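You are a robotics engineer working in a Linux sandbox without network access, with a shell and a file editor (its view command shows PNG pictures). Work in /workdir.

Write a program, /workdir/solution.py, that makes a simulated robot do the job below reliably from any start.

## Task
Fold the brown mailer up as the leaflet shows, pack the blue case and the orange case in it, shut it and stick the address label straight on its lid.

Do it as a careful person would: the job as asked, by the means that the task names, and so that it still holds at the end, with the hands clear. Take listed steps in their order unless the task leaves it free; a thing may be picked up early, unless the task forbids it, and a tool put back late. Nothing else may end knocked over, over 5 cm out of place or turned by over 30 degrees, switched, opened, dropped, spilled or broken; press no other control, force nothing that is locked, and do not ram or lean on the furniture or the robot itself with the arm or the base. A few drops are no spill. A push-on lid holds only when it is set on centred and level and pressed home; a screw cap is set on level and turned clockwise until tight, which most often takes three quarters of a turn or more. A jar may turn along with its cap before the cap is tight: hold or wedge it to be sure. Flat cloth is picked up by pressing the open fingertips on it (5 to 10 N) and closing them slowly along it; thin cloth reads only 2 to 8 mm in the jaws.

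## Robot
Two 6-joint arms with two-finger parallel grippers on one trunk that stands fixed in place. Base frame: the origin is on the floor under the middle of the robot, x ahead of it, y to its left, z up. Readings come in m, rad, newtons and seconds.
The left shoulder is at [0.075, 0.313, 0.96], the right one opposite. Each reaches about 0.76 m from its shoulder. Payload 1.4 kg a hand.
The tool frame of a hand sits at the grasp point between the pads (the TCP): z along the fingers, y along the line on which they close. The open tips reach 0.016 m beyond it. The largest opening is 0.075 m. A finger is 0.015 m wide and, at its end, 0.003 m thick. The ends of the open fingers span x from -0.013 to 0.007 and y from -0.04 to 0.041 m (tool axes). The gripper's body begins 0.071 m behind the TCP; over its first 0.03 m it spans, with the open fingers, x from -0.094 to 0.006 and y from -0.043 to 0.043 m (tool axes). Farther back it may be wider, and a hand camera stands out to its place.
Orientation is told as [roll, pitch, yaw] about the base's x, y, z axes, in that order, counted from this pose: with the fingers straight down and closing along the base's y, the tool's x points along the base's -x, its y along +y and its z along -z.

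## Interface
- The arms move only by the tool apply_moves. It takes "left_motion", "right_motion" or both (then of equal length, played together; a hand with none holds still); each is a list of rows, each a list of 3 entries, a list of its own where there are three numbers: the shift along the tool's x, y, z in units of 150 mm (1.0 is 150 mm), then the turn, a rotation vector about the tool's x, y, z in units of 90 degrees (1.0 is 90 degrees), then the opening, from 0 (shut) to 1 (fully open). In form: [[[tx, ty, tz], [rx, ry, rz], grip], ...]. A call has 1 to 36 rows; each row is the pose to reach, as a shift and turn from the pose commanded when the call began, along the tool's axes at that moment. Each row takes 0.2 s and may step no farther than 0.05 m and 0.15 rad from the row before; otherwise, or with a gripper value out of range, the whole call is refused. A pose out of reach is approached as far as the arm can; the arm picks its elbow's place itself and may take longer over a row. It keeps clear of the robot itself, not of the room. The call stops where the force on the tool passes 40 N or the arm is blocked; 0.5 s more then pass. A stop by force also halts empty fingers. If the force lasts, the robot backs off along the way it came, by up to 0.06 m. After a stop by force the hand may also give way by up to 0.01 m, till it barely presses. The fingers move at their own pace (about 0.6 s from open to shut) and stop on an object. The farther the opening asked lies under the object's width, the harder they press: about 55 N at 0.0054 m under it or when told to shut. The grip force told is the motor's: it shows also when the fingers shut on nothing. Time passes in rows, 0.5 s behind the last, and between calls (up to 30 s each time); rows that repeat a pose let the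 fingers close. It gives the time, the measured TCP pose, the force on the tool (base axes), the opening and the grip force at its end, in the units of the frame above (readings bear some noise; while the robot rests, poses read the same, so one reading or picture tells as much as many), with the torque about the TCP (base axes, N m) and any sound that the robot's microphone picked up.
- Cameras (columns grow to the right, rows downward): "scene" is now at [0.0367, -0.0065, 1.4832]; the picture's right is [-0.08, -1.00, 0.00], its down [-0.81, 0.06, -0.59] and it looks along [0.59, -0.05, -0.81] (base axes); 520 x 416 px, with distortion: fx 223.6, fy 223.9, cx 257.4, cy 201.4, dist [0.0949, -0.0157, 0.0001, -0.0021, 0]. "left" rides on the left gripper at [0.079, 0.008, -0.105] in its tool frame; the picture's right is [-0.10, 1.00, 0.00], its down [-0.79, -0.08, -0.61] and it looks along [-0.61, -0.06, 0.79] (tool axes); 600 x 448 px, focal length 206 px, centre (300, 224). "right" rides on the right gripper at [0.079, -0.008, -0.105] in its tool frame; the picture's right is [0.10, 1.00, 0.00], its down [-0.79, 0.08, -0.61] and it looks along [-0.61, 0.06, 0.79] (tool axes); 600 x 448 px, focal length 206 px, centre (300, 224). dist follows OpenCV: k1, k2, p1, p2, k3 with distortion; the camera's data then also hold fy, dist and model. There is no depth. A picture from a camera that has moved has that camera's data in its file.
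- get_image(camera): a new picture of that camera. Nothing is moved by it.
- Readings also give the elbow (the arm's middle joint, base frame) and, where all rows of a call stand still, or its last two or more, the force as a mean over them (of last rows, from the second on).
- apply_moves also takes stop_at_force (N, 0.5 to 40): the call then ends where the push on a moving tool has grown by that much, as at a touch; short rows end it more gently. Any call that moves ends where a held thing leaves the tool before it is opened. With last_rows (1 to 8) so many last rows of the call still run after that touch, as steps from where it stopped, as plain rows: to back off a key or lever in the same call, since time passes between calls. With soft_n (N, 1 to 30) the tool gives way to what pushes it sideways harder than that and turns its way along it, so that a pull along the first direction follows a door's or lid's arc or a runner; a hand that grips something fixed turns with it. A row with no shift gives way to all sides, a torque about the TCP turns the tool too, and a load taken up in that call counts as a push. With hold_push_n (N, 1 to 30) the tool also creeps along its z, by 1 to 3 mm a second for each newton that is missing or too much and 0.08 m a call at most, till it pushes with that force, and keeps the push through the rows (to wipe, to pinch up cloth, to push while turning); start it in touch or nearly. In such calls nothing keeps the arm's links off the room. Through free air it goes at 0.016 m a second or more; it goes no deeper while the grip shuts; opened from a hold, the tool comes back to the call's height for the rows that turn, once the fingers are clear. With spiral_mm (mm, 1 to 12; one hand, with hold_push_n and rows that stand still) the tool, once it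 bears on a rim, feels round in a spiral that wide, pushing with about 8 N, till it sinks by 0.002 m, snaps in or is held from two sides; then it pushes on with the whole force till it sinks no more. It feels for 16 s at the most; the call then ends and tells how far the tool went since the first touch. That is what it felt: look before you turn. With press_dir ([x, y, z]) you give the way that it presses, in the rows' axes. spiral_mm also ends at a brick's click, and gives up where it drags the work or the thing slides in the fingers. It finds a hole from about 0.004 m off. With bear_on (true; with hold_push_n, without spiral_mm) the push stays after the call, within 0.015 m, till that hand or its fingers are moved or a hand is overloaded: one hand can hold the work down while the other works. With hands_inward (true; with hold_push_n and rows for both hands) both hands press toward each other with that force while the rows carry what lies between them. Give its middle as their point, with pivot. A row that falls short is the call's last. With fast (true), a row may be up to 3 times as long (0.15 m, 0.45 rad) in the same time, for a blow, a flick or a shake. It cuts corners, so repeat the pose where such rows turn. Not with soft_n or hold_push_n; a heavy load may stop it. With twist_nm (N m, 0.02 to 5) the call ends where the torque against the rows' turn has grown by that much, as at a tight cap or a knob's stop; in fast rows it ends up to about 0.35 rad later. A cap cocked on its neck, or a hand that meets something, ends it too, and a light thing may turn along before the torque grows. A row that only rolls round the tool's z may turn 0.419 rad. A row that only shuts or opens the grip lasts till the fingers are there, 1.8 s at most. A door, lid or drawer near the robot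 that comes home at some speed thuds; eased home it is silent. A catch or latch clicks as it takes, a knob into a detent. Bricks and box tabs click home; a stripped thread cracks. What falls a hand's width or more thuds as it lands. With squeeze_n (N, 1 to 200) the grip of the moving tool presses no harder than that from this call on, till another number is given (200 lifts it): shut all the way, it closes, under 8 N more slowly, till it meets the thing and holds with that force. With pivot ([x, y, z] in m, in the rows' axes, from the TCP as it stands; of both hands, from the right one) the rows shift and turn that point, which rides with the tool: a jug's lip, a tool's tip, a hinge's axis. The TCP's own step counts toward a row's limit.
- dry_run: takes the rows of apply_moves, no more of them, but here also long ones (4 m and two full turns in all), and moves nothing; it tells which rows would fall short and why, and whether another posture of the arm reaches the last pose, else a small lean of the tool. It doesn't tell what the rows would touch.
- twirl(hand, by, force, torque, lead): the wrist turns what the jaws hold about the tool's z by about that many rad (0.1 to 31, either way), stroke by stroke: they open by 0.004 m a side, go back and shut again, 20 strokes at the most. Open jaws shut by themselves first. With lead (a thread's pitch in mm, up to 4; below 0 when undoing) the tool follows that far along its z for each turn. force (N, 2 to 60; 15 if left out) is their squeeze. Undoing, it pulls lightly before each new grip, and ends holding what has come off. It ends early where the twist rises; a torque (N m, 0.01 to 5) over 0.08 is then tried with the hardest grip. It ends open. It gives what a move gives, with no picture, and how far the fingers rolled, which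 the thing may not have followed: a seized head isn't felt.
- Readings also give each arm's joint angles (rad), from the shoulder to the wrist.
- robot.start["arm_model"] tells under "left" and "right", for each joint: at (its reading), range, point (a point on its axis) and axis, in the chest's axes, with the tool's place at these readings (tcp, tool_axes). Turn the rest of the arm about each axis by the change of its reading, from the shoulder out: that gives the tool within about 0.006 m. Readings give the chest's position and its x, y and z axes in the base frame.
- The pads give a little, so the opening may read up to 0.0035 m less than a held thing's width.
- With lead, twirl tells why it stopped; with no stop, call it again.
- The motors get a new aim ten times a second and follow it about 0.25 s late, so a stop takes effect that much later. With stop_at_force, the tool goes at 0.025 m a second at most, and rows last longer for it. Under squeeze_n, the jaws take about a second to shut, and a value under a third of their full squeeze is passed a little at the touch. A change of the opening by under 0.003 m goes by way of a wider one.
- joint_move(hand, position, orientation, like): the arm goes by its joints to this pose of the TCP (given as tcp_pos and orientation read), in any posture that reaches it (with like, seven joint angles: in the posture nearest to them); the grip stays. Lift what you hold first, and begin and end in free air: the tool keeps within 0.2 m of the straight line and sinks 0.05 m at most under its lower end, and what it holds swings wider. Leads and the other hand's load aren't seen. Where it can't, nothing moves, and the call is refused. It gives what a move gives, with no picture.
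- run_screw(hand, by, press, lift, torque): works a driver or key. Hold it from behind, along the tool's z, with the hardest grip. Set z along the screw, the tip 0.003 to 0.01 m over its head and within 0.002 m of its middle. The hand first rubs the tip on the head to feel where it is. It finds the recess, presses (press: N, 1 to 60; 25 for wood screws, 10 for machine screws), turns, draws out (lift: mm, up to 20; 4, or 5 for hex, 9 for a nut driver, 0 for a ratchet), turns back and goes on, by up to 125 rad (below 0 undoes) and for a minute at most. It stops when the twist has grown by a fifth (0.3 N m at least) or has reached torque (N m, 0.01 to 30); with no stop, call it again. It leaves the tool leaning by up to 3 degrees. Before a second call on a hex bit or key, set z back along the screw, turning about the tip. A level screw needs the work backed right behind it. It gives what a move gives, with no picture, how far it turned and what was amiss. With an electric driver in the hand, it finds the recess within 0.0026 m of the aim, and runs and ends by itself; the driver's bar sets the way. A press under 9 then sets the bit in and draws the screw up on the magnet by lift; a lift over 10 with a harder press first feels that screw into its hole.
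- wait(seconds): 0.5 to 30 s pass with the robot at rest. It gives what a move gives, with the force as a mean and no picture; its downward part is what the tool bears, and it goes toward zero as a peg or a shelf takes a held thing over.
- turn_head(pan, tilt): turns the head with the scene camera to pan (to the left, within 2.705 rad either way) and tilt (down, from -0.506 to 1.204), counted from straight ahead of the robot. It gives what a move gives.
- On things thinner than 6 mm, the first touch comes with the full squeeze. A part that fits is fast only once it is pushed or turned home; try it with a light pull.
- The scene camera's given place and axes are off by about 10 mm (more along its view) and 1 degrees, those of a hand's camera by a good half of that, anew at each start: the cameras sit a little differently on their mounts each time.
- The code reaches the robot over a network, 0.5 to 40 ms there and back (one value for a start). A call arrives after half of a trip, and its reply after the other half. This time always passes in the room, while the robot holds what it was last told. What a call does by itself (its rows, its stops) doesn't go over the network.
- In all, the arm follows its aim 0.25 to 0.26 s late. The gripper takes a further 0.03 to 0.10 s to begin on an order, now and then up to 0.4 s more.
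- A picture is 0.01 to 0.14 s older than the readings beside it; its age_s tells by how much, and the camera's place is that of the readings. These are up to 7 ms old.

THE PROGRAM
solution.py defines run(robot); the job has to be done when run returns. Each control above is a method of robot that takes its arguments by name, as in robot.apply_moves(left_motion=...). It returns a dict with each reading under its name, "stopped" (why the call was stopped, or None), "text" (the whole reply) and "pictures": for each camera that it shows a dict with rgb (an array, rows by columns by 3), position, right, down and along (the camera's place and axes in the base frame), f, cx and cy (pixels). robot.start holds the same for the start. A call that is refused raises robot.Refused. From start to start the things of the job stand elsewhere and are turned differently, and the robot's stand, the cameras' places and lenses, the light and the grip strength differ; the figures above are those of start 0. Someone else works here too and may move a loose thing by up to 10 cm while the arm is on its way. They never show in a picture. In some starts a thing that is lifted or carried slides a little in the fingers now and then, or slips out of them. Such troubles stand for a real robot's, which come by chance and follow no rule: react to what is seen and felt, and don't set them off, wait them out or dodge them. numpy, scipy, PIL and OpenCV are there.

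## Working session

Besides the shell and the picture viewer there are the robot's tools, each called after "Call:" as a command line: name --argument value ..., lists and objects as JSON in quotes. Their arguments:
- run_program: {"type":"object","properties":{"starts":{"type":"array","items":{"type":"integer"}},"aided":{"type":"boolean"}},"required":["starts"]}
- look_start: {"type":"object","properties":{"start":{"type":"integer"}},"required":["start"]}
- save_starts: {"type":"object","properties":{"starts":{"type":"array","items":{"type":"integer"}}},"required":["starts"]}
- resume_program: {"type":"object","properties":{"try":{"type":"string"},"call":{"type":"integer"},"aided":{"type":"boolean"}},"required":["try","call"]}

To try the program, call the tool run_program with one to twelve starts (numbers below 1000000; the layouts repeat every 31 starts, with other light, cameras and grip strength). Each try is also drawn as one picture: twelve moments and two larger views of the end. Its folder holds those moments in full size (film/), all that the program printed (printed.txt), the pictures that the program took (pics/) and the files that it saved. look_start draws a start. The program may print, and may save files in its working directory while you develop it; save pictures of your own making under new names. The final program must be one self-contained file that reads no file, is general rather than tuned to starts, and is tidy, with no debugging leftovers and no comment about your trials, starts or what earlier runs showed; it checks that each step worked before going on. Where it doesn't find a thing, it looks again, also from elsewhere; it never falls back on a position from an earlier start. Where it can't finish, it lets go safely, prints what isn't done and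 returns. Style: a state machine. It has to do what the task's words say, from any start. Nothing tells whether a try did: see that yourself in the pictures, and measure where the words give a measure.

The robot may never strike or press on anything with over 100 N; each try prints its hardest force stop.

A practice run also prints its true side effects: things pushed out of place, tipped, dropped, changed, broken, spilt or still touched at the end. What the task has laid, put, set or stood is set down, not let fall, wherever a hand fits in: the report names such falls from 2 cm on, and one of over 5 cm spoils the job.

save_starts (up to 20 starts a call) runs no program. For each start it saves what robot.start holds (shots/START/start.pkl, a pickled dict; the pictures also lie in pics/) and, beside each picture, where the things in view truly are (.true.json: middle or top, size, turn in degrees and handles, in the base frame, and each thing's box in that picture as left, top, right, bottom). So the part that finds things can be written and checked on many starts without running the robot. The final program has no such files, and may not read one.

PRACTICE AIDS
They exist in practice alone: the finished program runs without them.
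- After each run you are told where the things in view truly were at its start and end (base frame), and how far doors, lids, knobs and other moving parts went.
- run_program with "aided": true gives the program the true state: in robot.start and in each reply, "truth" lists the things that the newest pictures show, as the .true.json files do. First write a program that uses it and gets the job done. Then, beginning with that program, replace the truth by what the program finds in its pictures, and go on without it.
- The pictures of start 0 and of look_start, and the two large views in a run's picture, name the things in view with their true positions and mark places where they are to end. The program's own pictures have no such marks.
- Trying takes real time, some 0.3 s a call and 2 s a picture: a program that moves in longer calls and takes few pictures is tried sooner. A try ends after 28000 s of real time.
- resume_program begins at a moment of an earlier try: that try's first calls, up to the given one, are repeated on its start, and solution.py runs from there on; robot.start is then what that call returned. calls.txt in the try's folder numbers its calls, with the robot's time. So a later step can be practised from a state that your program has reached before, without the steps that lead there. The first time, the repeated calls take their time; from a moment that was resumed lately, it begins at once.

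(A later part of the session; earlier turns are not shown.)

```bash
cd /workdir && cat src/j_job.py
```

```text
# ---------------------------------------------------------------- the job, as a state machine

# For each state that sorts things out after a failure, the states that it serves.
REVIEWS = {
    "look_round": (),
    "review_blank": ("clear_cases", "slide_blank", "pinch_side", "take_front"),
    "review_front": ("raise_floor", "crease_back", "stand_front"),
    "review_side": ("fold_ears", "lift_side", "roll_side", "seat_side", "swap_hands"),
    "review_box": ("place_box", "pack", "fold_wings", "bend_flap", "tuck_lid", "check_lid"),
    "review_label": ("take_label", "stick_label", "check_label")}
TRIES = 4
PARTS = ("left side", "right side", "blue case", "orange case", "lid", "label")


class Job(Skills):
    """Each state is a method that does one step, checks it and names the next state."""

    def __init__(self, robot):
        super().__init__(robot)
        self.grasp = FRONT_GRASP
        self.side = "left"
        self.done = set()

    def work(self, state="look_round"):
        failures = Counter()
        while state:
            dev_state(self, state)  #DEV
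            try:
                state = getattr(self, state)()
            except (Trouble, self.robot.Refused) as trouble:
                dev_trouble(self, trouble)  #DEV
                failures[state, self.side] += 1
                if failures[state, self.side] == TRIES:
                    return self.give_up(trouble)
                state = next(review for review, states in REVIEWS.items() if state in (review, *states))

    def give_up(self, trouble):
        for _ in range(2):
            with suppress(Trouble, self.robot.Refused):
                self.clear_hands()
        note("GAVE UP")  #DEV
        print("Stopped, as %s. Not done: %s." % (trouble, ", ".join(part for part in PARTS if part not in self.done)))

    # ------------------------------------------------------------ getting ready

    def look_round(self):
        self.take(self.robot.turn_head(pan=0.0, tilt=1.0))
        self.park("right", "left")
        view = self.look()
        fit = self.find_blank(view, LOOSE)
        self.mailer = fit.thing
        if self.sight_blank(view) is None:
            raise Trouble("the flat mailer isn't to be seen")
        self.survey(view)
        self.calibrate()
        self.survey(self.look())
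        x, y, yaw = STATIONS["closing"][0]
        self.choose_label_hold([Mailer(x=x, y=y, yaw=yaw + turn) for turn in (-10, 0, 10)])
        for name in STATIONS:
            self.choose_station(name, but=CASES)
        return "clear_cases"

    def clear_cases(self):
        """Take the cases out of the room that the folding needs."""
        self.measure()
        for name in CASES:
            self.spot_case(name)
        balls = self.work_balls()
        for name in sorted(CASES, key=lambda name: self.cases[name]["x"]):
            room = (self.cases[name].distance(balls[:, :3]) - balls[:, 3]).min()
            if room < 0.012:
                self.move_case(name, balls, room)
        self.park()
        for name in CASES:
            self.spot_case(name)
        return "slide_blank"

    def slide_blank(self):
        self.measure()
        for _ in range(9):
            if apart(self.mailer, self.stations["scoop"]) < 0.014:
                return "pinch_side"
            self.slide_stroke(self.slide_path()[1])
        raise Trouble("the blank doesn't slide to its place")

    def review_blank(self):
        self.clear_hands()
        self.mailer = Mailer(x=self.mailer["x"], y=self.mailer["y"], yaw=self.mailer["yaw"])
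        return "clear_cases"

    # ------------------------------------------------------------ front and back wall

    def touch_end(self, m, tilt, grip):
        """Run the left hand's outer fingertip along the table up to the end of the left side. Gives the blank as it is felt there."""
        def way(r, **more):
            return end_way(m, 0, r, tilt, grip, **more)

        self.run("left", way(125, above=8), way(124, above=2), way(124, down=4), step=0.007, ramp=2)
        self.run("left", way(115, inward=4, down=4), step=0.007, ramp=1.5, rest=1)
        miss = m.own(self["left"].tip(finger_toward(way(0).R, -EZ))) + [FLOOR_X + 114, 0, 0]
        dev_side('touch %s' % miss)  #DEV
        x, y, z = m.at(np.clip(miss[0], -6, 6), 0, np.clip(miss[2], -4, 4))
        return m.but(x=x, y=y, z=z - TABLE)

    def scoop_side(self, m):
        """Curl the end up by the friction of a pad on its edge, till it stays off the table; then slide the pad under it and pinch."""
        for tilt, lifts in ((10, (2, 10)), (14, (2, 10, 20, 31))):
            felt = self.touch_end(m, tilt, 0.55)
            self.run("left", end_way(felt, 0, 115, tilt, 0.55, inward=4), end_way(felt, 2, 115, tilt, 0.55, inward=4), step=0.005, ramp=1.5)
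            self.run("left", *[end_way(felt, lift, 114, tilt, 0.55, inward=3.5, up=0.5) for lift in lifts[1:]], step=0.009, rest=len(lifts) // 2)
            dev_side('up')  #DEV
            self.run("left", end_way(felt, lifts[-1] / 3, 115, tilt, 0.55, inward=1.5), end_way(felt, lifts[-1] / 3, 127, tilt, 0.55), step=0.012)
            dev_side('off')  #DEV
        self.run("left", end_way(felt, 0, 125, 25, 0.36, above=4), end_way(felt, 0, 123, 25, 0.36, down=2), end_way(felt, 0, 114, 25, 0.36, inward=2.5, down=2), step=0.007, ramp=1.5)
        dev_side('in')  #DEV
        self.run("left", end_way(felt, 5, 112, 35, 0.36, inward=2.5), end_way(felt, 9, 106, 50, 0.36, inward=2.5), end_way(felt, 12, 96, 62, 0.3, inward=2.5, up=0.3), step=0.007, rest=1)
        dev_side('under')  #DEV
        R = self["left"].goal.R
        finger = finger_toward(R, -EZ)
        tip = self["left"].tip(finger)
        self.run("left", at_tip(tip, R, 0.3, finger, m.way(1, 0, 0.5)), at_tip(tip, R, 0.04, finger, 0.5 * EZ))
        return self.shut("left")

    def pinch_side(self):
        """Work a finger under the end of the left side, which is limp enough for that, while the right hand holds the blank."""
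        m = self.mailer
        point = m.at(40, -10, 3)
        R = self.best_axes("right", [(m, point + EZ * 0.001, end_way(m, 0, 123, 10, 0.6))], ("floor", "table"), m.R @ heading(-20, 62, 0, -1), (0, 15, 28, 40))
        self.go("left", end_way(m, 0, 123, 10, 0.6, above=25))
        self.go("right", at_tip(point + EZ * 0.025, R))
        m = self.confirm()
        self.press_on(at_tip(m.at(40, -10, 3), R), "right", 14)
        for _ in range(4):
            if self.scoop_side(m):
                break
            self.run("left", end_way(m, 12, 130, 50, 0.55), end_way(m, 6, 125, 10, 0.55), step=0.02)
        else:
            raise Trouble("the left hand doesn't get under the blank")
        self.lift_off("right")
        return "take_front"

    def take_front(self):
        """Lift the blank by its left side, and hand its front wall to the right hand."""
        self.park("right")
        self.mailer = hanging(self.stations["handover"])
        start, end = self["left"].goal, lifted_way(self.mailer)
        self.run("left", start.but(EZ * 0.03), start.toward(end, 0.25).but(EZ * 0.02), end, step=0.02)
        self.wait(1)
        sway = {"x": 0.012, "y": 0.012, "yaw": 5, "roll": 5, "pitch": 5, "back": 2, "left outer": 6, "left inner": 8}
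        self.go("right", front_way(self.measure(sway).but(front=4), FRONT_GRASP).back(0.055, 0.9))
        way = front_way(self.measure(sway).but(front=4), FRONT_GRASP)
        self.run("right", way.back(0.04, 0.9), way.but(grip=0.9), step=0.015)
        self.run("right", way.but(grip=0.16), rest=1)
        if not self.shut("right"):
            raise Trouble("the right hand missed the front wall")
        self.let_go("left", 0.6, 0.05)
        return "raise_floor"

    def measure_grasp(self, free):
        """See the mailer, and with it where the right hand holds the front wall."""
        R, t = self.measure(free).frames["front"]
        (x, y, _), fingers = (self["right"].tip() - t) @ R * 1000, self["right"].pose[1][:, 2] @ R
        self.grasp = x, -FLOOR_Y - y, np.degrees(np.arctan2(-fingers[0], fingers[1]))
        note("grasp", np.array(self.grasp))  #DEV

    def hold_front(self, *steps, **options):
        """Take the front wall through (mailer, push) pairs."""
        self.run("right", *[front_way(m, self.grasp, push) for m, push in steps], **options)
        self.mailer = steps[-1][0]

    def raise_floor(self):
        """Stand the floor up about the back crease, while the left hand holds the back wall down."""
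        self.hold_front((self.stations["raising"].but(plate=20, front=8, z=0.008), (0, 0)), step=0.015)
        self.mailer = self.stations["raising"].but(propped=1, pitch=-16, back=7, front=9)
        self.measure_grasp({"pitch": 4, "roll": 3, "front": 4, "back": 4})
        m = self.stations["raising"].but(plate=20, front=8)
        point = m.at(-25, 80, 3)
        scenes = [(m.but(plate=a), point + EZ * 0.001, front_way(m.but(plate=a), self.grasp)) for a in (20, 82)]
        R = self.best_axes("left", scenes, ("back", "lid", "table"), m.R @ aim(lean(15, 126), rot_z(200 * DEG)[:, 0]), (0, 15, 28, 40))
        self.go("left", at_tip(point + EZ * 0.04, R))
        self.run_both({"left": at_tip(point + EZ * 0.014, R), "right": front_way(m, self.grasp)}, step=0.012)
        self.press_on(at_tip(point, R), "left", 16)
        self.mailer = m.but(plate=22, front=5)
        self.measure_grasp({"plate": 3, "front": 4, "lid": 3})
        m = self.mailer.but(front=3, lid=0)
        for plate in (35, 60, 82):
            c, s = np.cos(plate * DEG), np.sin(plate * DEG)
            self.hold_front((m.but(plate=plate), (2 * s + plate / 20 * c, 2 * c - plate / 20 * s)), step=0.015)
        self.lift_off("left", 0.02)
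        self.done.add("floor")
        self.park("left")
        return "crease_back"

    def crease_back(self):
        """Turn the blank to where the right hand can bend the back crease right over, and then to where its sides are folded."""
        m, there = self.mailer.but(yaw=wrap(self.mailer["yaw"], 360), front=2), self.stations["creasing"]
        self.hold_front((m.but(plate=76, z=0.005), (0, 0)), *[(spun(m, there, t).but(plate=76 + 10 * t, z=0.008), (0, 0)) for t in np.linspace(0, 1, 7)])
        for plate, push in ((88, (0, -2)), (95, (1.5, -6)), (108, (1, -6)), (120, (0, -6)), (132, (-1, -5)), (143, (-1.5, -4))):
            self.hold_front((there.but(plate=plate), push), step=0.012)
        self.hold_front((there.but(plate=151), (-1.5, -4)))
        self.wait(20)
        self.done.add("back")
        self.hold_front((there.but(plate=120), (0, -3)), (there.but(plate=100, z=0.008), (0, 0)))
        m = self.stations["left"]
        self.hold_front(*[(swung_back(there, m, t), (0, 0)) for t in np.linspace(0, 1, 6)])
        return "stand_front"

    def stand_front(self):
        """Lay the floor on the table, which leaves the back wall standing, and fold the front wall up."""
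        m = self.mailer.but({name: self.stations["left"][name] for name in ("x", "y", "z", "yaw", "roll", "pitch", "plate", "back")})
        self.hold_front((m.but(plate=36, front=4, z=0.004), (0, 0)), (m.but(plate=20, front=24), (0, -2)),
                        (m.but(front=52), (0, -3)), (m.but(front=75), (0, -4)), (m.but(front=88), (0, -5)), step=0.015)
        self.fold(back=78, front=87)
        self.measure_grasp({"back": 8, "lid": 3, "front": 3})
        return "fold_ears"

    def review_front(self):
        """Take the front wall again if it was lost and stands off the table."""
        self.withdraw("left")
        if not self["right"].holds:
            self.withdraw("right")
            self.fold(z=0, roll=0, pitch=0, propped=0)
            stances = [{"plate": 0, "back": 0}] + [{"plate": a * on_lid, "back": a * (1 - on_lid)} for a in (25, 50, 75) for on_lid in (0, 1)]
            m = self.measure({"plate": 8, "back": 8, "front": 10}, [stances, [{"front": a} for a in (0, 30, 55)]])
            way = front_way(m, FRONT_GRASP)
            if way.tip[2] < TABLE + 0.012:
                return "review_blank"
            self.go("right", way.back(0.05, 0.5))
            self.run("right", way.but(grip=0.5), step=0.015)
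            if not self.shut("right"):
                raise Trouble("the right hand missed the front wall")
            self.grasp = FRONT_GRASP
        return "stand_front" if "back" in self.done else "crease_back" if "floor" in self.done else "raise_floor"

    # ------------------------------------------------------------ the sides

    def fold_ears(self):
        """Fold in the two ears of a side, while the other hand presses the box onto the table."""
        hand, s = self.side, -SIDE[self.side]
        self.run(OTHER[hand], self[OTHER[hand]].goal.but(push=-12 * EZ), ramp=4)
        for wall, k, spot in (("back", 1, (35, 17)), ("front", -1, (31, 27))):
            ear = "%s %s ear" % (hand, wall)
            if ear not in self.done:
                usual = aim(lean(40, 90 - 90 * s - 25 * k * s), -s * EX)
                self.overbend(hand, ear, (s * (EAR_X + spot[0]), k * (FLOOR_Y + spot[1])), 158, 40 / spot[0], usual,
                              (20, 30, 40, 50, 60), [self.mailer.but(back=92)] * (wall == "back"))
                self.done.add(ear)
        self.measure({"back": 5, "lid": 3})
        return "lift_side"

    def lift_side(self):
        """Tip the box with the other hand, so that a fingertip gets under a side that lies flat, and set it down again."""
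        m, hand, other = self.mailer, self.side, OTHER[self.side]
        self.go(hand, side_way(m, hand, 0, 0, 60, r=76, y=-20, off=0, above=20))
        hold = self.ease(other)

        def tipped(share):
            if hand == "left":
                return hold.but(EZ * 0.04 * share)
            return turned(hold, m.at(-85, 0, 0), m.way(0, -12 * DEG * share, 0)).but(push=-3 * EZ)

        self.run(other, tipped(1), step=0.02)
        self.run(hand, side_way(m, hand, 0, 0, 60, r=36, y=-20, off=0, above=13), step=0.015)
        lifts = [side_way(m, hand, 20, 0, 60, y=-16, press=1), side_way(m, hand, 25, 0, 59, press=1.3), side_way(m, hand, 30, 0, 56, press=1.3)]
        self.run_both({hand: lifts, other: [tipped(0.5), hold, hold.but(push=-14 * EZ)]}, step=0.012, ramp=5)
        self.fold(side_folds(hand, 30, 0))
        m = self.measure({"back": 4, hand + " outer": 10, hand + " inner": 8})
        self.run(hand, side_way(m, hand, 50, 0, 42, press=1.2), step=0.012)
        if hand == "left":
            self.stand_side(rest=3)
            self.run(hand, side_way(m, hand, 60, 0, 30), side_way(m, hand, 35, 0, 50), side_way(m, hand, 35, 0, 50, r=80), step=0.015)
            self.fold(side_folds(hand, 50, 0))
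            self.nudge_back()
            self.meet_side()
        return "roll_side"

    def stand_side(self, **options):
        m, hand = self.mailer, self.side
        self.run(hand, side_way(m, hand, 70, 0, 25, press=1.3), side_way(m, hand, 90, 5, 10, press=1.5), step=0.012, **options)
< truncated lines 282-317 >
...(0, -1))):
            if rolled > begun - 10:
                self.run(hand, roll_way(m, hand, rolled, r, outside, pull), step=0.012)
        self.fold(side_done(hand))
        return "seat_side"

    def seat_side(self):
        """Squeeze a rolled side lightly and stroke it downward, till the tab of its inner wall clicks into the floor."""
        hand, clicks = self.side, self.clicks
        way = side_grip(self.mailer, hand).but(EZ * 0.003)
        for squeeze, lift in ((20, 0), (35, 0.002), (50, 0.004)):
            self.run(hand, way.but(EZ * lift), rest=6, squeeze_n=squeeze, step=0.005)
            width = self[hand].gap
            note('grip', self.reply[hand + '_grip_force'])  #DEV
            if width < 0.013:
                break
            self.run(hand, way.but(EZ * lift, width / OPENING + 0.12), rest=1)
        if not 0.005 < width < 0.014:
            raise Trouble("the %s side didn't roll over" % hand)
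        for pinch in (0.0002, 0.0006, 0.001):
            light = way.but(grip=(width - pinch) / OPENING)
            self.run(hand, light.but(grip=0.18), light, rest=3, squeeze_n=200)
            self.run(hand, light.but(push=-14 * EZ), light.but(-EZ * 0.011, push=-14 * EZ), ramp=4, step=0.003, rest=2)
            self.run(hand, light.but(-EZ * 0.008), ramp=8)
            self.run(hand, way.but(-EZ * 0.008, grip=0.18), rest=1)
            self.run(hand, way.but(grip=0.18), step=0.005)
            if self.clicks > clicks:
                self.done.add(hand + " side")
                return "swap_hands" if hand == "left" else "place_box"
        raise Trouble("the tab of the %s side didn't click home" % hand)

    def swap_hands(self):
        """Hold the box by its finished side, and carry it to where the right hand has room."""
        if not self.shut("left", 50, side_grip(self.mailer, "left"), (5, 16)):
            raise Trouble("the left hand didn't get hold of the side wall")
        self.side = "right"
        if not self.parked("right"):
            self.let_go("right", 0.25, 0.07)
            self.go("right", PARK["right"].but([0.05, 0.12, 0]))
        self.fold(front=83)
        self.carry_box(self.stations["right"])
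        self.measure({"back": 3, "lid": 3})
        return "fold_ears"

    def review_side(self):
        """See how far a side has got, and take hold of the box again if it was lost."""
        hand, holder = self.side, OTHER[self.side]
        self.withdraw(hand)
        if self[holder].holds:
            self.ease(holder)
        else:
            self.withdraw(holder)
        stages = [side_folds(hand, *folds) for folds in ((3, 0), (30, 0), (50, 0), (52, 60), (60, 110), (90, 180))]
        m = self.measure({"back": 6, "lid": 3, hand + " outer": 8, hand + " inner": 12}, [stages])
        if not self[holder].holds and hand + " side" not in self.done and hand == "left":
            return "review_front"
        if not self[holder].holds or hand + " side" in self.done:
            self.take_side()
            return "swap_hands"
        if hand + " front ear" not in self.done or m[hand + " outer"] < 25:
            return "fold_ears"
        if m[hand + " top"] + m[hand + " inner"] > 150:
            self.go(hand, side_grip(m, hand, 0.5).back(0.075))
            self.run(hand, side_grip(m, hand, 0.5).but(EZ * 0.003), step=0.015)
            return "seat_side"
        if hand == "left" and m["back"] < 82:
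            self.nudge_back()
        self.meet_side()
        return "roll_side"

    # ------------------------------------------------------------ packing and closing

    def place_box(self):
        """Carry the box to where it is packed and shut."""
        if not self.parked("right"):
            self.let_go("right", 0.4, 0.08)
            self.park("right")
        self.fold(BOXED)
        self.choose_station("closing")
        self.carry_box(self.stations["closing"])
        self.let_go("left", 0.45, 0.08)
        return "pack"

    def pack(self):
        """Lay the cases side by side into the box."""
        for _ in range(6):
            self.park()
            self.measure({"back": 3, "lid": 3})
            view = self.look()
            inside = {name: self.case_in_box(name, view) for name in CASES}
            self.done -= {name + " case" for name in CASES}
            self.done |= {name + " case" for name in CASES if inside[name] is not None}
            outside = [name for name in CASES if inside[name] is None]
            if not outside:
                return "fold_wings"
            for name in outside:
                self.spot_case(name)
            name = max(outside, key=lambda name: self.case_hold(name, self.cases[name], [PACKING_LEAN])[2])
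            room = self.case_hold(name, self.cases[name], [PACKING_LEAN])[2]
            if room < 0.002:
                rim = rim_points(self.mailer)
                self.move_case(name, np.c_[rim, np.full(len(rim), 0.02)], room)
            taken = [x for x in inside.values() if x is not None]
            self.pack_case(name, -30 * np.sign(taken[0]) if taken else 30)
        raise Trouble("the cases don't stay in the box")

    def hold_flap(self, hand):
        way = flap_grip(self.mailer.but(flap=max(10, self.mailer["flap"])), hand, 25, 14, 0.8)
        self.go(hand, way.back(0.06))
        self.confirm({"back": 3, "lid": 4, "flap": 8})
        self.run(hand, way, step=0.015)
        self.fold(lid=-1, flap=28)
        if not self.shut(hand, 40, flap_grip(self.mailer, hand, 20, 12, 0)):
            raise Trouble("the %s hand missed the tuck flap" % hand)
        self.run(hand, flap_grip(self.mailer, hand, 20, 12, 0, (0, -3)))

    def measure_lid(self):
        """See the box with its lid standing open, and how far its wings are folded."""
        wings = [hand + " wing" for hand in HANDS]
        return self.measure({"back": 3, "lid": 4, "flap": 8} | dict.fromkeys(wings, 10),
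                            [[{wing: angle} for angle in (0, 30, 60, 95)] for wing in wings])

    def fold_wings(self):
        """Fold each wing of the lid in, while the other hand steadies the lid by its tuck flap."""
        for turn, hand in enumerate(("right", "left") * 3):
            s, wing = -SIDE[hand], hand + " wing"
            enough = 92 if turn < 4 else 84
            if self.measure_lid()[wing] < enough:
                self.hold_flap(OTHER[hand])
                m = self.measure({"back": 3, "lid": 5, "flap": 8})
                self.overbend(hand, wing, (s * (LID_X + 32), 160), 178, 2.2, aim(lean(60, 90 - 100 * s), -s * EX), (30, 45, 60, 75),
                              counter=self[OTHER[hand]].goal.but(push=m.way(0, -3.5, -3)))
                self.park(hand)
                self.let_go(OTHER[hand], 0.8, 0.07)
                self.fold(lid=0, flap=8, back=83)
                self.park()
            elif self.mailer[OTHER[hand] + " wing"] >= enough:
                self.fold(WINGS_IN)
                return "bend_flap"
        raise Trouble("the lid's wings don't stay folded")

    def bend_flap(self):
        """Crease the tuck flap with the right hand."""
        self.hold_flap("right")
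        m = self.mailer.but(back=81)
        for lid, tilt in ((-8, 35), (-18, 55), (-22, 72), (-24, 85)):
            self.run("right", flap_grip(m.but(lid=lid, flap=tilt + 9 - lid), "right", tilt, 12, 0, (0.5, -5)), step=0.015)
        self.run("right", flap_grip(m.but(back=83, lid=-3, flap=65), "right", 55, 12, 0), step=0.02)
        self.let_go("right", 0.8, 0.07)
        self.fold(back=83, lid=0, flap=56)
        self.park("right")
        self.measure({"back": 3, "lid": 4, "flap": 10})
        return "tuck_lid"

    def tuck_lid(self):
        """Hold the flap bent between the left fingertips and bring the lid down, then press it shut with the right hand."""
        m = self.mailer.but(back=83, lid=0)
        self.go("left", flap_press(m, 5, 1, off=25))
        self.confirm({"back": 3, "lid": 4, "flap": 8})
        self.run("left", flap_press(m, 5, 1, off=4), step=0.01)
        for lid, flap, tilt, grip, press, down in ((5, m["flap"] + 16, 5, 1, 0.3, 1.5), (8, 95, 0, 0.9, 1, 2), (8, 112, 0, 0.65, 1.3, 2)):
            self.run("left", flap_press(m.but(lid=lid, flap=flap), tilt, grip, press=press, down=down), step=0.01)
        for back, lid, flap, tilt, down, forward in ((84, 8, 130, 0, 2, 0), (85, 10, 140, 0, 2, 0), (90, 20, 140, 8, 3, 0.5), (90, 32, 140, 16, 3, 0.5), (90, 45, 132, 20, 2.5, 0),
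                                                     (90, 56, 120, 20, 2.5, 0), (90, 65, 110, 20, 2.5, 0), (90, 73, 104, 20, 2.5, 0)):
            self.run("left", flap_span(m.but(back=back, lid=lid, flap=flap), tilt, 32 if lid < 60 else 26, down, forward), step=0.01)
            if lid >= 45 and self.lag("left") > 0.02:
                self.fold(back=88, lid=lid - 20, flap=90)
                raise Trouble("the lid catches on the box")
        self.mailer = m = m.but(lid=84, flap=86)
        self.go("right", lid_press(m, off=25), margin=0.005)
        self.run("right", lid_press(m, off=4), lid_press(m, press=3), step=0.008)
        way = self["left"].goal.back(0, 0.9)
        self.run("left", way.but(m.way(0, -0.012, 0.006)), way.but(m.way(-0.02, -0.015, 0.06)), step=0.01)
        self.park("left")
        self.run("right", lid_press(m.but(lid=90), press=3), lid_press(m.but(lid=95), press=4), lid_press(m.but(lid=97), press=6), step=0.008, rest=1)
        way = self["right"].goal
        self.run("right", way.but(m.way(0, -0.008, 0), push=m.way(0, -2.5, -6)), step=0.004, rest=2)
        self.lift_off("right", 0.05)
        self.fold(SHUT)
        self.park()
        return "check_lid"

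    def check_lid(self):
        """Look at the lid from the side, to see that it has stayed down."""
        m = self.measure({"back": 3})
        view = self.peer("left", m.at(0, -10, 58), m.at(-215, -45, 125))
        self.measure({"z": 0.004, "back": 2, "lid": 6}, [[{"lid": angle} for angle in (45, 60, 75, 90)]], view)
        lid, self.mailer = self.mailer["lid"] + self.mailer["back"] - 90, m
        self.park("left")
        if lid < 80 and False:  #DEV
            raise Trouble("the lid doesn't stay shut")
        self.done.add("lid")
        return "take_label"

    def review_box(self):
        """See how the box stands, and fetch it if it has been moved."""
        self.clear_hands()
        lids = [{"lid": angle} for angle in (0, 20, 40, 55)]
        m = self.measure({"back": 3, "lid": 6, "flap": 12}, [lids, [{"flap": angle} for angle in (8, 56, 85)]])
        if apart(m, self.stations["closing"]) > 0.03:
            self.take_side()
            return "place_box"
        return "pack" if m["lid"] < 15 else "fold_wings"

    # ------------------------------------------------------------ the label

    def take_label(self):
        """Pinch the end of the label that stands out from the feeder, and peel it off upward."""
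        self.find_label(self.look())
        self.choose_label_hold([self.mailer])

        def way(y, z, grip):
            return label_way(self.label, self.label_hold, (0, y, z), grip, self.label_rise)

        self.go("right", way(-62, 13, 0.5))
        fit = Fit(self.label, [self.look("right")], {"x": 0.004, "y": 0.004, "yaw": 3}, "bright")
        note("label", self.label, fit); compare(self)  #DEV
        if fit.share > 0.7 and apart(fit.thing, self.label) < 0.015:
            self.set_label(fit.thing)
        else:
            before = self.label
            self.find_label(self.look())
            if apart(before, self.label) > 0.01:
                raise Moved("the label has been moved")
        rise = self.label_rise * DEG
        self.run("right", way(-24, 1, 0.5), step=0.01)
        self.shut("right", 20, way(-11 - 13 * np.cos(rise), 13 * np.sin(rise), 0))
        self.run("right", *[way(y, z, 0) for y, z in ((-22, 15), (-20, 25), (-14, 45), (-10, 75))], step=0.005)
        return "stick_label"

    def sight_label(self):
        """Hold the label over the lid and look at both. Gives the box as the right hand has to take it to be, for the label to land right."""
        m = self.measure()
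        self.go("right", label_way(m, self.label_hold, (LABEL_X, -8, 110), 0, 30))
        x, y, z = m.at(LABEL_X, -8 + 24 * np.cos(30 * DEG), 110 - 24 * np.sin(30 * DEG))
        usual = Label(x=x, y=y, z=z - TABLE, yaw=m["yaw"], pitch=-30)
        view = self.peer("left", usual.middle, usual.middle + m.way(-0.07, 0.01, 0.19))
        m = self.measure(view=view)
        rough, _ = search(view, usual, view.evidence("paper"), range(-24, 25, 6), (x - 0.025, x + 0.025), (y - 0.025, y + 0.025), z - TABLE, 0.002)
        fit = Fit(rough, [view], {"x": 0.003, "y": 0.003, "z": 0.003, "yaw": 4, "pitch": 4}, "paper")
        note("held label", usual, fit, TRUTH.get("address label"))  #DEV
        if fit.count < 15 or fit.share < 0.5:
            raise Trouble("the right hand doesn't hold the label")
        turn = fit.thing["yaw"] - usual["yaw"]
        pinch = m.at(LABEL_X, -8, 0) + usual.at(0, -24, 0) - fit.thing.at(0, -24, 0)
        return m.placed((LABEL_X, -8), pinch, m["yaw"] - turn)

    def stick_label(self):
        """Lay the label on the lid, hold it there with the left hand, let it go and smooth it down."""
        aimed = self.sight_label()
        m = self.mailer

        def way(y, z, rise=25, grip=0.0, down=0):
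            return label_way(aimed, self.label_hold, (LABEL_X, y, z), grip, rise, down)

        self.run("right", way(-8, 110, 30), way(-8, 95, 30), way(-9, 87, 30), step=0.006)
        self.run("right", way(-13, 76, 27), way(-14, 67), way(-14, 62, down=1), step=0.004, rest=1)
        self.go("left", wipe_way(m, LABEL_X, 30, 85), margin=0.008)
        self.run("left", wipe_way(m, LABEL_X, 30, 64), wipe_way(m, LABEL_X, 30, 58, 2), wipe_way(m, LABEL_X, 30, 58, 6), step=0.006, rest=1)
        self.run("right", way(-14, 67, grip=0.16), rest=1, squeeze_n=200)
        self.run("right", way(-35, 68, grip=0.16), way(-50, 80, grip=0.16), step=0.004)
        self.park("right")
        self.run("left", wipe_way(m, LABEL_X, 5, 58, 6), wipe_way(m, LABEL_X, -24, 58, 6), step=0.006)
        self.lift_off("left", 0.05)
        self.park()
        return "check_label"

    def check_label(self):
        """See that the label lies on the lid."""
        m = self.measure()
        x, y, z = m.at(LABEL_X, 0, 58)
        view = self.peer("left", m.at(0, 0, 58), m.at(-70, -10, 250))
        m = self.measure(view=view)
        rough, filled = search(view, Label(x=x, y=y, z=z - TABLE, yaw=m["yaw"]), view.evidence("paper"), range(-40, 41, 8), (x - 0.04, x + 0.04), (y - 0.06, y + 0.06), z - TABLE, 0.002)
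        fit = Fit(rough, [view], {"x": 0.003, "y": 0.003, "yaw": 4}, "paper")
        note("stuck label %.2f" % filled, fit, m.own(fit.thing.middle), fit.thing["yaw"] - m["yaw"]); dev_label()  #DEV
        self.park()
        self.done.add("label")
        return None

    def review_label(self):
        raise Trouble("no review yet")
```

```bash
cd /workdir && sed -n 278,322p src/j_job.py; cat src/i_skills.py
```

```text
    def stand_side(self, **options):
        m, hand = self.mailer, self.side
        self.run(hand, side_way(m, hand, 70, 0, 25, press=1.3), side_way(m, hand, 90, 5, 10, press=1.5), step=0.012, **options)

    def meet_side(self):
        """Bring a fingertip to the outside of a side that stands off the table."""
        m, hand = self.mailer, self.side
        outer, rolled = m[hand + " outer"], m[hand + " top"] + m[hand + " inner"]
        if rolled > 45:
            self.go(hand, side_way(m, hand, outer, rolled, 0, r=36, off=25, grip=0.6))
            self.run(hand, side_way(m, hand, outer, rolled, 0, r=36, off=0, grip=0.6, pull=(-1, -2)), step=0.012)
            self.run(hand, roll_way(m, hand, rolled - 10, 36, 2, (-2, -2.5)), step=0.012)
        else:
            self.go(hand, side_way(m, hand, outer - 15, 0, 50, r=80))
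            self.run(hand, side_way(m, hand, outer - 15, 0, 50))
            self.run(hand, side_way(m, hand, 50, 0, 42, press=1.2), step=0.012)

    def nudge_back(self):
        """Push the back wall upright by the lid's left wing; it has sagged since it was creased."""
        m = self.mailer
        states = [m.but(back=angle) for angle in (m["back"] - 10, m["back"], 86, 100)]
        spots = [state.on("left wing", -104, 160, -6) for state in states]
        scenes = [(max(state, m, key=lambda m: m["back"]), point, None) for state, (point, _) in zip(states, spots)]
        R = self.best_axes("left", scenes, ("left wing",), m.R @ aim(lean(45, 170), -EY), (20, 30, 40, 50, 60, 72))
        ways = [at_tip(point, R, push=Q[:, 2] * force) for (point, Q), force in zip(spots, (0, 0.2, 0.5, 0.8))]
        self.go("left", ways[0])
        self.run("left", *ways[1:], step=0.015, rest=2)
        self.run("left", ways[2].back(0), ways[1].back(0), ways[1].toward(ways[0], 0.5).back(0), step=0.015)
        self.fold(back=85)

    def roll_side(self):
        """Roll the inner wall of a side over the ears and down into the box."""
        m, hand = self.mailer, self.side
        begun = m[hand + " top"] + m[hand + " inner"]
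        if begun <= 45:
            self.stand_side()
            self.run(hand, side_way(m, hand, 92, 30, 5, r=36, off=4, press=2), step=0.012)
        for rolled, r, outside, pull in ((60, 34, 4, (-2, -2)), (80, 34, 18, (-1.5, -3)), (95, 34, 16, (-1.5, -3.5)),
                                         (112, 34, 12, (-1.5, -4)), (128, 35, 2, (-1, -4)), (150, 39, 2, (0, -2)), (162, 44, 2, (0, -1))):
            if rolled > begun - 10:
                self.run(hand, roll_way(m, hand, rolled, r, outside, pull), step=0.012)
        self.fold(side_done(hand))
        return "seat_side"



# ---------------------------------------------------------------- small skills that the steps share

class Moved(Trouble):
    """A thing isn't where it was a moment ago."""


def apart(a, b):
    """About how far the rim of a thing is from where it was."""
    return np.linalg.norm(a.middle - b.middle) + 0.1 * abs(wrap(a["yaw"] - b["yaw"], 360)) * DEG


class Skills(Layout):
    def fold(self, changes=None, **more):
        self.mailer = self.mailer.but(changes, **more)

    def measure(self, free=None, guesses=(), view=None):
        """Lay the mailer as it is believed to be onto a new picture, and keep the result if it fits.
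        guesses holds, for each part that is in doubt, a list of the folds that it may have."""
        view = view or self.look()

        def fitted(m):
            for options in guesses:
                m = max((m.but(folds) for folds in options), key=view.filling)
            return Fit(m, [view], LOOSE | (free or {}))

        fit = fitted(self.mailer)
        if fit.share < 0.7:
            m = fit.thing
            rough, _ = search(view, m, view.evidence("card"), range(-40, 41, 5),
                              (m["x"] - 0.13, m["x"] + 0.13), (m["y"] - 0.13, m["y"] + 0.13))
            fit = max(fit, fitted(rough), key=lambda fit: fit.count)
        dev_fit(self, fit, free, [view])  #DEV
        if fit.share < 0.55 or fit.count < 25:
            raise Trouble("the mailer doesn't look as it should")
        self.mailer = fit.thing
        return self.mailer

    def confirm(self, free=None):
        """Make sure that the mailer has stayed in its place while the hands came near."""
        before = self.mailer
        if apart(self.measure(free), before) > 0.012:
            raise Moved("the mailer has been moved")
        return self.mailer

    def best_axes(self, hand, scenes, touching, usual, tilts):
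        """Axes for a closed hand whose tip is to follow some points: (mailer, point, way of the other hand) for each moment."""
        spaces = [self.space(hand, m, other) for m, _, other in scenes]

        def gaps(R):
            ways = [at_tip(point, R) for _, point, _ in scenes]
            for way, (m, _, _) in zip(ways, scenes):
                yield min(0.2 * self[hand].joint_margin(way), clearing(way, m, touching[0]) + 0.008)
            for space, way in zip(spaces, ways):
                yield min(gap + 0.014 * (name in touching) for name, gap in space.gaps(way).items())

        R, room = best_of([(0.003 * np.linalg.norm(R - usual), R) for _, R in leanings(tilts)], gaps, 0.012)
        note("axes", hand, touching[0], "room %.0f off %.0f" % (room * 1000, np.linalg.norm(rotvec(usual.T @ R)) / DEG))  #DEV
        if room < -0.004:
            raise Trouble("the %s hand has no room at the %s" % (hand, touching[0]))
        return R

    def press_on(self, way, hand, force):
        """Come down on a waypoint gently from just above it, and bear on it."""
        self.run(hand, way.but(EZ * 0.01), way.but(EZ * 0.004), way, way.but(push=-2 * EZ), way.but(push=-force * EZ), step=0.008, ramp=3)
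        excess = np.linalg.norm(self[hand].force) - 26
        note("press", force, self[hand].force)  #DEV
        if excess > 0:
            self.run(hand, way.but(push=-max(force - excess, 0.6 * force) * EZ))

    def ease(self, hand):
        """Take the push off a hand; gives its waypoint."""
        way = self[hand].goal.but(push=(0, 0, 0))
        self.run(hand, way, ramp=5)
        return way

    def lift_off(self, hand, height=0.03):
        self.run(hand, self.ease(hand).but(EZ * height))

    def let_go(self, hand, grip, distance):
        way = self.ease(hand)
        self.run(hand, way.but(grip=grip), rest=1, squeeze_n=200)
        self.run(hand, way.back(distance, grip))

    def shut(self, hand, squeeze=200, way=None, between=(1.2, 4)):
        """Close the jaws. Tells whether they hold something whose width is between two figures (mm)."""
        arm = self[hand]
        self.run(hand, (way or arm.goal).but(grip=0), rest=2, squeeze_n=squeeze)
        for _ in range(5):
            if arm.squeeze < 10:
                self.run(hand, arm.goal, rest=2)
        arm.holds, arm.taken_at, arm.load = arm.gap * (between[0] < arm.gap * 1000 < between[1]), arm.goal, None
        return arm.holds > 0

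    def lag(self, hand):
        """How far the fingertips are from where they were sent."""
        return np.linalg.norm(self[hand].tip() - self[hand].goal.tip)

    def withdraw(self, hand):
        """Let go and draw a hand back from the work, whatever it was doing."""
        arm = self[hand]
        if not self.parked(hand):
            start = arm.now.but(grip=min(1.0, arm.gap / OPENING + 0.15 * (arm.gap > 0.001)))
            space = self.space(hand, but=("mailer",))
            ends = [start.back(back).but(EZ * up) for back, up in ((0.06, 0), (0.04, 0.03), (0, 0.05), (0.02, 0.01))]
            end = max(ends, key=lambda way: min(space.gap(way), 0.005))
            arm.holds = 0.0
            self.move({hand: [arm.now.but(grip=arm.goal.grip), start, start, end]}, step=0.02, ramp=5, squeeze_n=200)
            self.park(hand)

    def clear_hands(self):
        """Lower what the left hand has lifted to where it was taken from, and draw both hands back."""
        arm = self["left"]
        if arm.holds and arm.goal.p[2] > arm.taken_at.p[2] + 0.015:
            self.withdraw("right")
            far = np.linalg.norm((arm.goal.p - arm.taken_at.p)[:2]) > 0.02
            high = arm.goal.but(EZ * far * max(0, TABLE + 0.085 - arm.goal.tip[2]), push=(0, 0, 0))
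            over = arm.taken_at.but(EZ * (high.tip - arm.taken_at.tip))
            self.move({"left": [high, *self.space("left").line(high, over), arm.taken_at]}, step=0.02)
        for hand in sorted(HANDS, key=lambda hand: self[hand].holds):
            self.withdraw(hand)

    def follow(self, hand, steps, limit):
        """Lead a hand through (waypoint, panel axes) pairs, adding up to a limit the force that its lag shows to be missing.
        Tells whether it kept up."""
        extra = np.zeros(3)
        for way, Q in steps:
            self.run(hand, way.but(push=way.push + Q @ extra), step=0.015)
            if self.lag(hand) > 0.021:
                return False
            extra += 0.7 * Q.T @ self[hand].stiffness(way) @ (way.tip - self[hand].tip())
            extra *= min(1, limit / np.linalg.norm(extra))
        return self.lag(hand) < 0.012

    def overbend(self, hand, panel, spot, top, force, usual, tilts, other_states=(), counter=None):
        """Push a small panel round its crease with the closed fingertips, far enough for it to stay upright.
        With counter, the other hand pushes back at the end."""
        m = self.mailer

        def on(angle, m=m):
            point, Q = m.but({panel: angle}).on(panel, *spot, -4.5)
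            return point + EZ * 0.006 * (angle < -20), Q

        angles = (-30, 0, 35, 70, 105, 135, top)
        scenes = [(state.but({panel: max(a, 0)}), on(a, state)[0], None) for state in (m, *other_states) for a in angles]
        R = self.best_axes(hand, scenes, (panel, "lid") if "wing" in panel else (panel,), m.R @ usual, tilts)

        def way(angle, share=0.0):
            point, Q = on(angle)
            return at_tip(point, R, push=Q[:, 2] * force * share)

        self.go(hand, way(-33))
        self.run(hand, way(-5), way(12, 0.8), way(30, 1), step=0.012)
        if not self.follow(hand, [(way(a, 1), on(a)[1]) for a in (60, 90, 120, 140, top, top)], limit=2):
            self.run(hand, self[hand].now.but(grip=0), way(20), way(20).back(0.03), step=0.015)
            raise Trouble("the %s is stuck" % panel)
        if counter:
            self.run_both({hand: way(top, 1.6), OTHER[hand]: counter})
        self.wait(2)
        dev_moved(self, {}, True)  #DEV
        if counter:
            self.run_both({hand: way(top, 0.8), OTHER[hand]: counter.but(push=-3 * EZ)})
        self.run(hand, way(130, 0.4), way(100), way(70), step=0.015)
        away = max((way(70).back(0.03), way(70).but(EZ * 0.03)), key=lambda way: min(self[hand].joint_margin(way), 0.05))
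        self.run(hand, away, step=0.015)
        self.fold({panel: 90})

    def take_side(self):
        """Take hold of the finished left side with the left hand."""
        way = side_grip(self.mailer, "left", 0.45)
        self.go("left", way.back(0.075))
        self.confirm()
        way = side_grip(self.mailer, "left", 0.45)
        self.run("left", way, step=0.02)
        if not self.shut("left", 50, between=(5, 16)):
            raise Trouble("the left hand didn't get hold of the side wall")

    def carry_box(self, to):
        """Set the box down elsewhere with the left hand, which holds its side."""
        start, end = side_grip(self.mailer, "left"), side_grip(to, "left")
        self.run("left", start, start.but(EZ * 0.012), end.but(EZ * 0.012), end, end.but(push=-4 * EZ), ramp=5, step=0.02)
        self.fold(x=to["x"], y=to["y"], yaw=to["yaw"])

    # ------------------------------------------------------------ the cases

    def spot_case(self, name):
        """Find a case with the scene camera, and failing that with the left hand's from above the table."""
        case = self.find_case(name, self.look())
        if case is None:
            self.park()
            case = self.find_case(name, self.look())
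        for x, y in ((0.35, 0.3), (0.45, 0.1)):
            if case is None:
                self.go("left", Way([x, y, 1.0], DOWN @ rot_y(-0.5), 1.0))
                case = self.find_case(name, self.look("left"))
        if case is None:
            raise Trouble("the %s case isn't to be seen" % name)
        self.cases[name] = case

    def case_hold(self, name, case, leans=CASE_LEANS):
        """The end (as the case named from it) and lean at which the left hand best takes a case, and the room that it has."""
        options = [(1e-4 * abs(forward - PACKING_LEAN), (case.but(yaw=case["yaw"] + turn), forward))
                   for turn in (0, 180) for forward in leans]
        hold, room = best_of(options, lambda hold: [self.case_room(name, hold[0], self.mailer, hold[1])], 0.015)
        return *hold, room

    def check_case(self, name, case):
        """See from close by where a case lies exactly."""
        seen = self.find_case(name, self.look("left"), (case["x"] - 0.03, case["x"] + 0.03), (case["y"] - 0.03, case["y"] + 0.03))
        if seen:
            seen = seen.but(yaw=case["yaw"] + wrap(seen["yaw"] - case["yaw"], 180))
        if not seen or apart(seen, case) > 0.025:
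            raise Moved("the %s case has been moved" % name)
        self.cases[name] = seen
        return seen

    def pull_case(self, name):
        """Draw a case that is hard to take hold of to a better place, with both fingertips on its top."""
        case, space = self.cases[name], self.space("left", but=(name, "other arm"))
        home = np.degrees(np.arctan2(*(shoulder("left") - case.middle)[1::-1]))
        things, rim = self.obstacles([name]).values(), rim_points(self.mailer, 0.01)

        def way(place, R, up=0.0, push=(0, 0, 0)):
            return at_tip(place.at(0, 0, 17) + EZ * up, rot_z((place["yaw"] - case["yaw"]) * DEG) @ R, 0.42, push=push)

        def gaps(option):
            R, place = option
            yield space.gap(way(case, R)) - 0.002
            yield space.gap(way(case, R, 0.04)) - 0.002
            yield space.gap(way(place, R)) - 0.002
            for step in (case.toward(place, t) for t in (0.4, 0.7, 1)):
                yield min(step.distance(rim).min(), *(thing.distance(rim_points(step) - EZ * 0.006).min() for thing in things)) + 0.004
            yield place["x"] - self.bench.edge - 0.035
            yield self.case_hold(name, place, CASE_LEANS[:3])[2] - 0.004

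        axes = [(1e-4 * tilt, aim(lean(tilt, home + side), rot_z((home + side) * DEG)[:, 0])) for tilt in (25, 40, 55) for side in (0, -30, 30)]
        places = [(0.03 * far + 5e-5 * (abs(turn) + abs(side)), case.but(x=case["x"] + far * np.cos((home + side) * DEG), y=case["y"] + far * np.sin((home + side) * DEG), yaw=case["yaw"] + turn))
                  for far in (0.03, 0.06, 0.09, 0.13, 0.17) for side in (0, -35, 35, -70, 70) for turn in (0, -30, 30)]
        (R, place), room = best_of([(a + b, (R, place)) for a, R in axes for b, place in places], gaps, 0.01)
        note("pull", name, case, place, "room %.0f" % (room * 1000))  #DEV
        if room < -0.004:
            raise Trouble("the %s case is out of reach" % name)
        self.go("left", way(case, R, 0.04))
        seen = self.check_case(name, case)
        case, place = seen, place.but(yaw=seen["yaw"] + place["yaw"] - case["yaw"])
        self.press_on(way(case, R), "left", 6)
        drag = 2.7 * unit(place.middle - case.middle) - 6 * EZ
        self.run("left", *[way(case.toward(place, t), R, push=drag) for t in np.linspace(0, 1, 6)], step=0.015, rest=1)
        self.run("left", way(place, R, push=-6 * EZ), way(place, R), way(place, R, 0.05))
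        self.cases[name] = place
        self.cases[name] = self.find_case(name, self.look("left"), (place["x"] - 0.06, place["x"] + 0.06), (place["y"] - 0.06, place["y"] + 0.06)) or place

    def take_case(self, name, case, forward):
        """Close the left hand on a case; gives the case as it lay."""
        self.go("left", case_grip(case, 0.9, forward).but(EZ * 0.05))
        case = self.check_case(name, case)
        self.run("left", case_grip(case, 0.9, forward), step=0.015)
        if not self.shut("left", 50, between=(38, 48)):
            raise Moved("the left hand missed the %s case" % name)
        arm, inside = self["left"], [case.at(x, y, 8) for x in (-14, 14) for y in np.linspace(-31, 31, 5)]
        arm.load = (inside - arm.goal.p) @ arm.goal.R
        del self.cases[name]
        return case

    def move_case(self, name, balls, room):
        """Take a case out of some balls, if there is a place with more room than it has."""
        for _ in range(3):
            case, forward, reach = self.case_hold(name, self.cases[name])
            if reach > 0.004:
                break
            self.pull_case(name)
        place, better = self.parking_place(name, balls, forward)
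        if better > room + 0.004:
            case = self.take_case(name, case, forward)
            end = case_grip(place, 0, forward)
            self.run("left", case_grip(case, 0, forward).but(EZ * 0.035, push=EZ), step=0.025)
            self.go("left", end.but(EZ * 0.035, push=EZ), margin=0.015)
            self.run("left", end.but(EZ * 0.006), end.but(push=-1.5 * EZ), step=0.01, rest=1)
            self.run("left", end.but(grip=0.9), rest=1, squeeze_n=200)
            self.run("left", end.but(EZ * 0.05, 0.9))
            self.cases[name] = place

    def pack_case(self, name, x):
        """Lay a case into the open box, x from its middle."""
        case, forward, _ = self.case_hold(name, self.cases[name], [PACKING_LEAN])
        case = self.take_case(name, case, forward)
        self.run("left", case_grip(case, 0).but(EZ * 0.035, push=EZ), step=0.025)
        m = self.confirm({"back": 3, "lid": 3})

        def way(y, z, grip=0.0):
            return case_grip(Case(x=m.at(x, y, 0)[0], y=m.at(x, y, 0)[1], z=z / 1000, yaw=m["yaw"]), grip)

        self.go("left", way(-8, 82).but(push=EZ))
        self.run("left", way(6, 62), way(6, 40), way(4, 10), way(4, 3).but(push=-1.5 * EZ), step=0.012, rest=1)
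        self.run("left", way(4, 3, 0.69), rest=1, squeeze_n=200)
        self.run("left", way(2, 30, 0.69), way(-8, 85, 0.69), step=0.02)

    def case_in_box(self, name, view):
        """Where a case lies flat on the floor of the box, in the box's own millimetres; None if it doesn't."""
        m = self.mailer
        start = Case(x=m["x"], y=m["y"], z=CARD, yaw=m["yaw"])
        rough, filled = search(view, start, view.evidence(name), range(-30, 31, 10), (m["x"] - 0.07, m["x"] + 0.07),
                               (m["y"] - 0.07, m["y"] + 0.07), height=0.015, step=0.003)
        x, y, _ = m.own(rough.middle)
        note("in box", name, "filled %.2f at %.0f %.0f %.0f" % (filled, x, y, wrap(rough["yaw"] - m["yaw"], 180))); compare(self)  #DEV
        return x if filled > 0.04 and abs(x) < 60 and abs(y) < 28 else None

    # ------------------------------------------------------------ sliding the flat blank

    def slide_stroke(self, to, force=6):
        """Slide the blank to another place under one fingertip of each hand."""
        m = self.mailer
        spots = [(x * s, y) for s in (1, -1) for x, y in ((110, 0), (110, 30), (110, -30), (170, 0), (100, -75), (55, -75), (100, 75),
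                                                          (50, 130), (50, 175), (95, 160), (40, 222), (55, 0))] + [(0, -70), (0, 222), (0, 150)]

        def way(hand, spot, t, z=3, down=0, drag=0):
            here, ahead = (blank_between(m, to, k).at(*spot, z) for k in (t, t + 0.01))
            return at_tip(here, aim(lean(20, SIDE[hand] * 135), -EX), push=down * (drag * unit(ahead - here + 1e-9) - EZ))

        def room(hand, spot):
            space, ways = self.space(hand, but=("mailer", "other arm")), [way(hand, spot, t) for t in (0, 0.5, 1)]
            return min(min(space.gap(w, ["table"]), w.tip[0] - self.bench.edge - 0.005) for w in ways)

        def spread(pair):
            return min(0.28, *((way("left", pair[0], t).p - way("right", pair[1], t).p)[1] for t in (0, 0.5, 1)))

        def ease(hand, spot):
            return min(0.25, *(self[hand].joint_margin(way(hand, spot, t)) for t in (0, 0.5, 1)))

        usable = [{spot: ease(hand, spot) for spot in spots if room(hand, spot) > 0.012} for hand in HANDS]
        pair = max(((a, b) for a in usable[0] for b in usable[1]), default=None,
                   key=lambda pair: spread(pair) + 0.4 * (usable[0][pair[0]] + usable[1][pair[1]]))
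        if pair is None or spread(pair) < 0.1:
            raise Trouble("the hands find no places on the blank to slide it by")
        chosen = dict(zip(HANDS, pair))
        for hand in sorted(HANDS, key=lambda h: SIDE[h] * (self[h].goal.p - way(h, chosen[h], 0).p)[1]):
            self.go(hand, way(hand, chosen[hand], 0, 35))
        m = self.confirm()
        n = int(max(np.linalg.norm(way(h, chosen[h], 1).p - way(h, chosen[h], 0).p) for h in HANDS) / 0.014) + 2
        self.run_both({h: [way(h, s, 0, 18), way(h, s, 0, 8), way(h, s, 0), way(h, s, 0, down=force)] for h, s in chosen.items()}, step=0.012)
        self.run_both({h: [way(h, s, t, down=force, drag=0.62) for t in np.linspace(0, 1, n)] for h, s in chosen.items()}, rest=1)
        self.run_both({h: [way(h, s, 1, down=force), way(h, s, 1), way(h, s, 1, 40)] for h, s in chosen.items()}, ramp=3)
        self.mailer = to
        self.measure({"x": 0.01, "y": 0.01, "yaw": 5})
```

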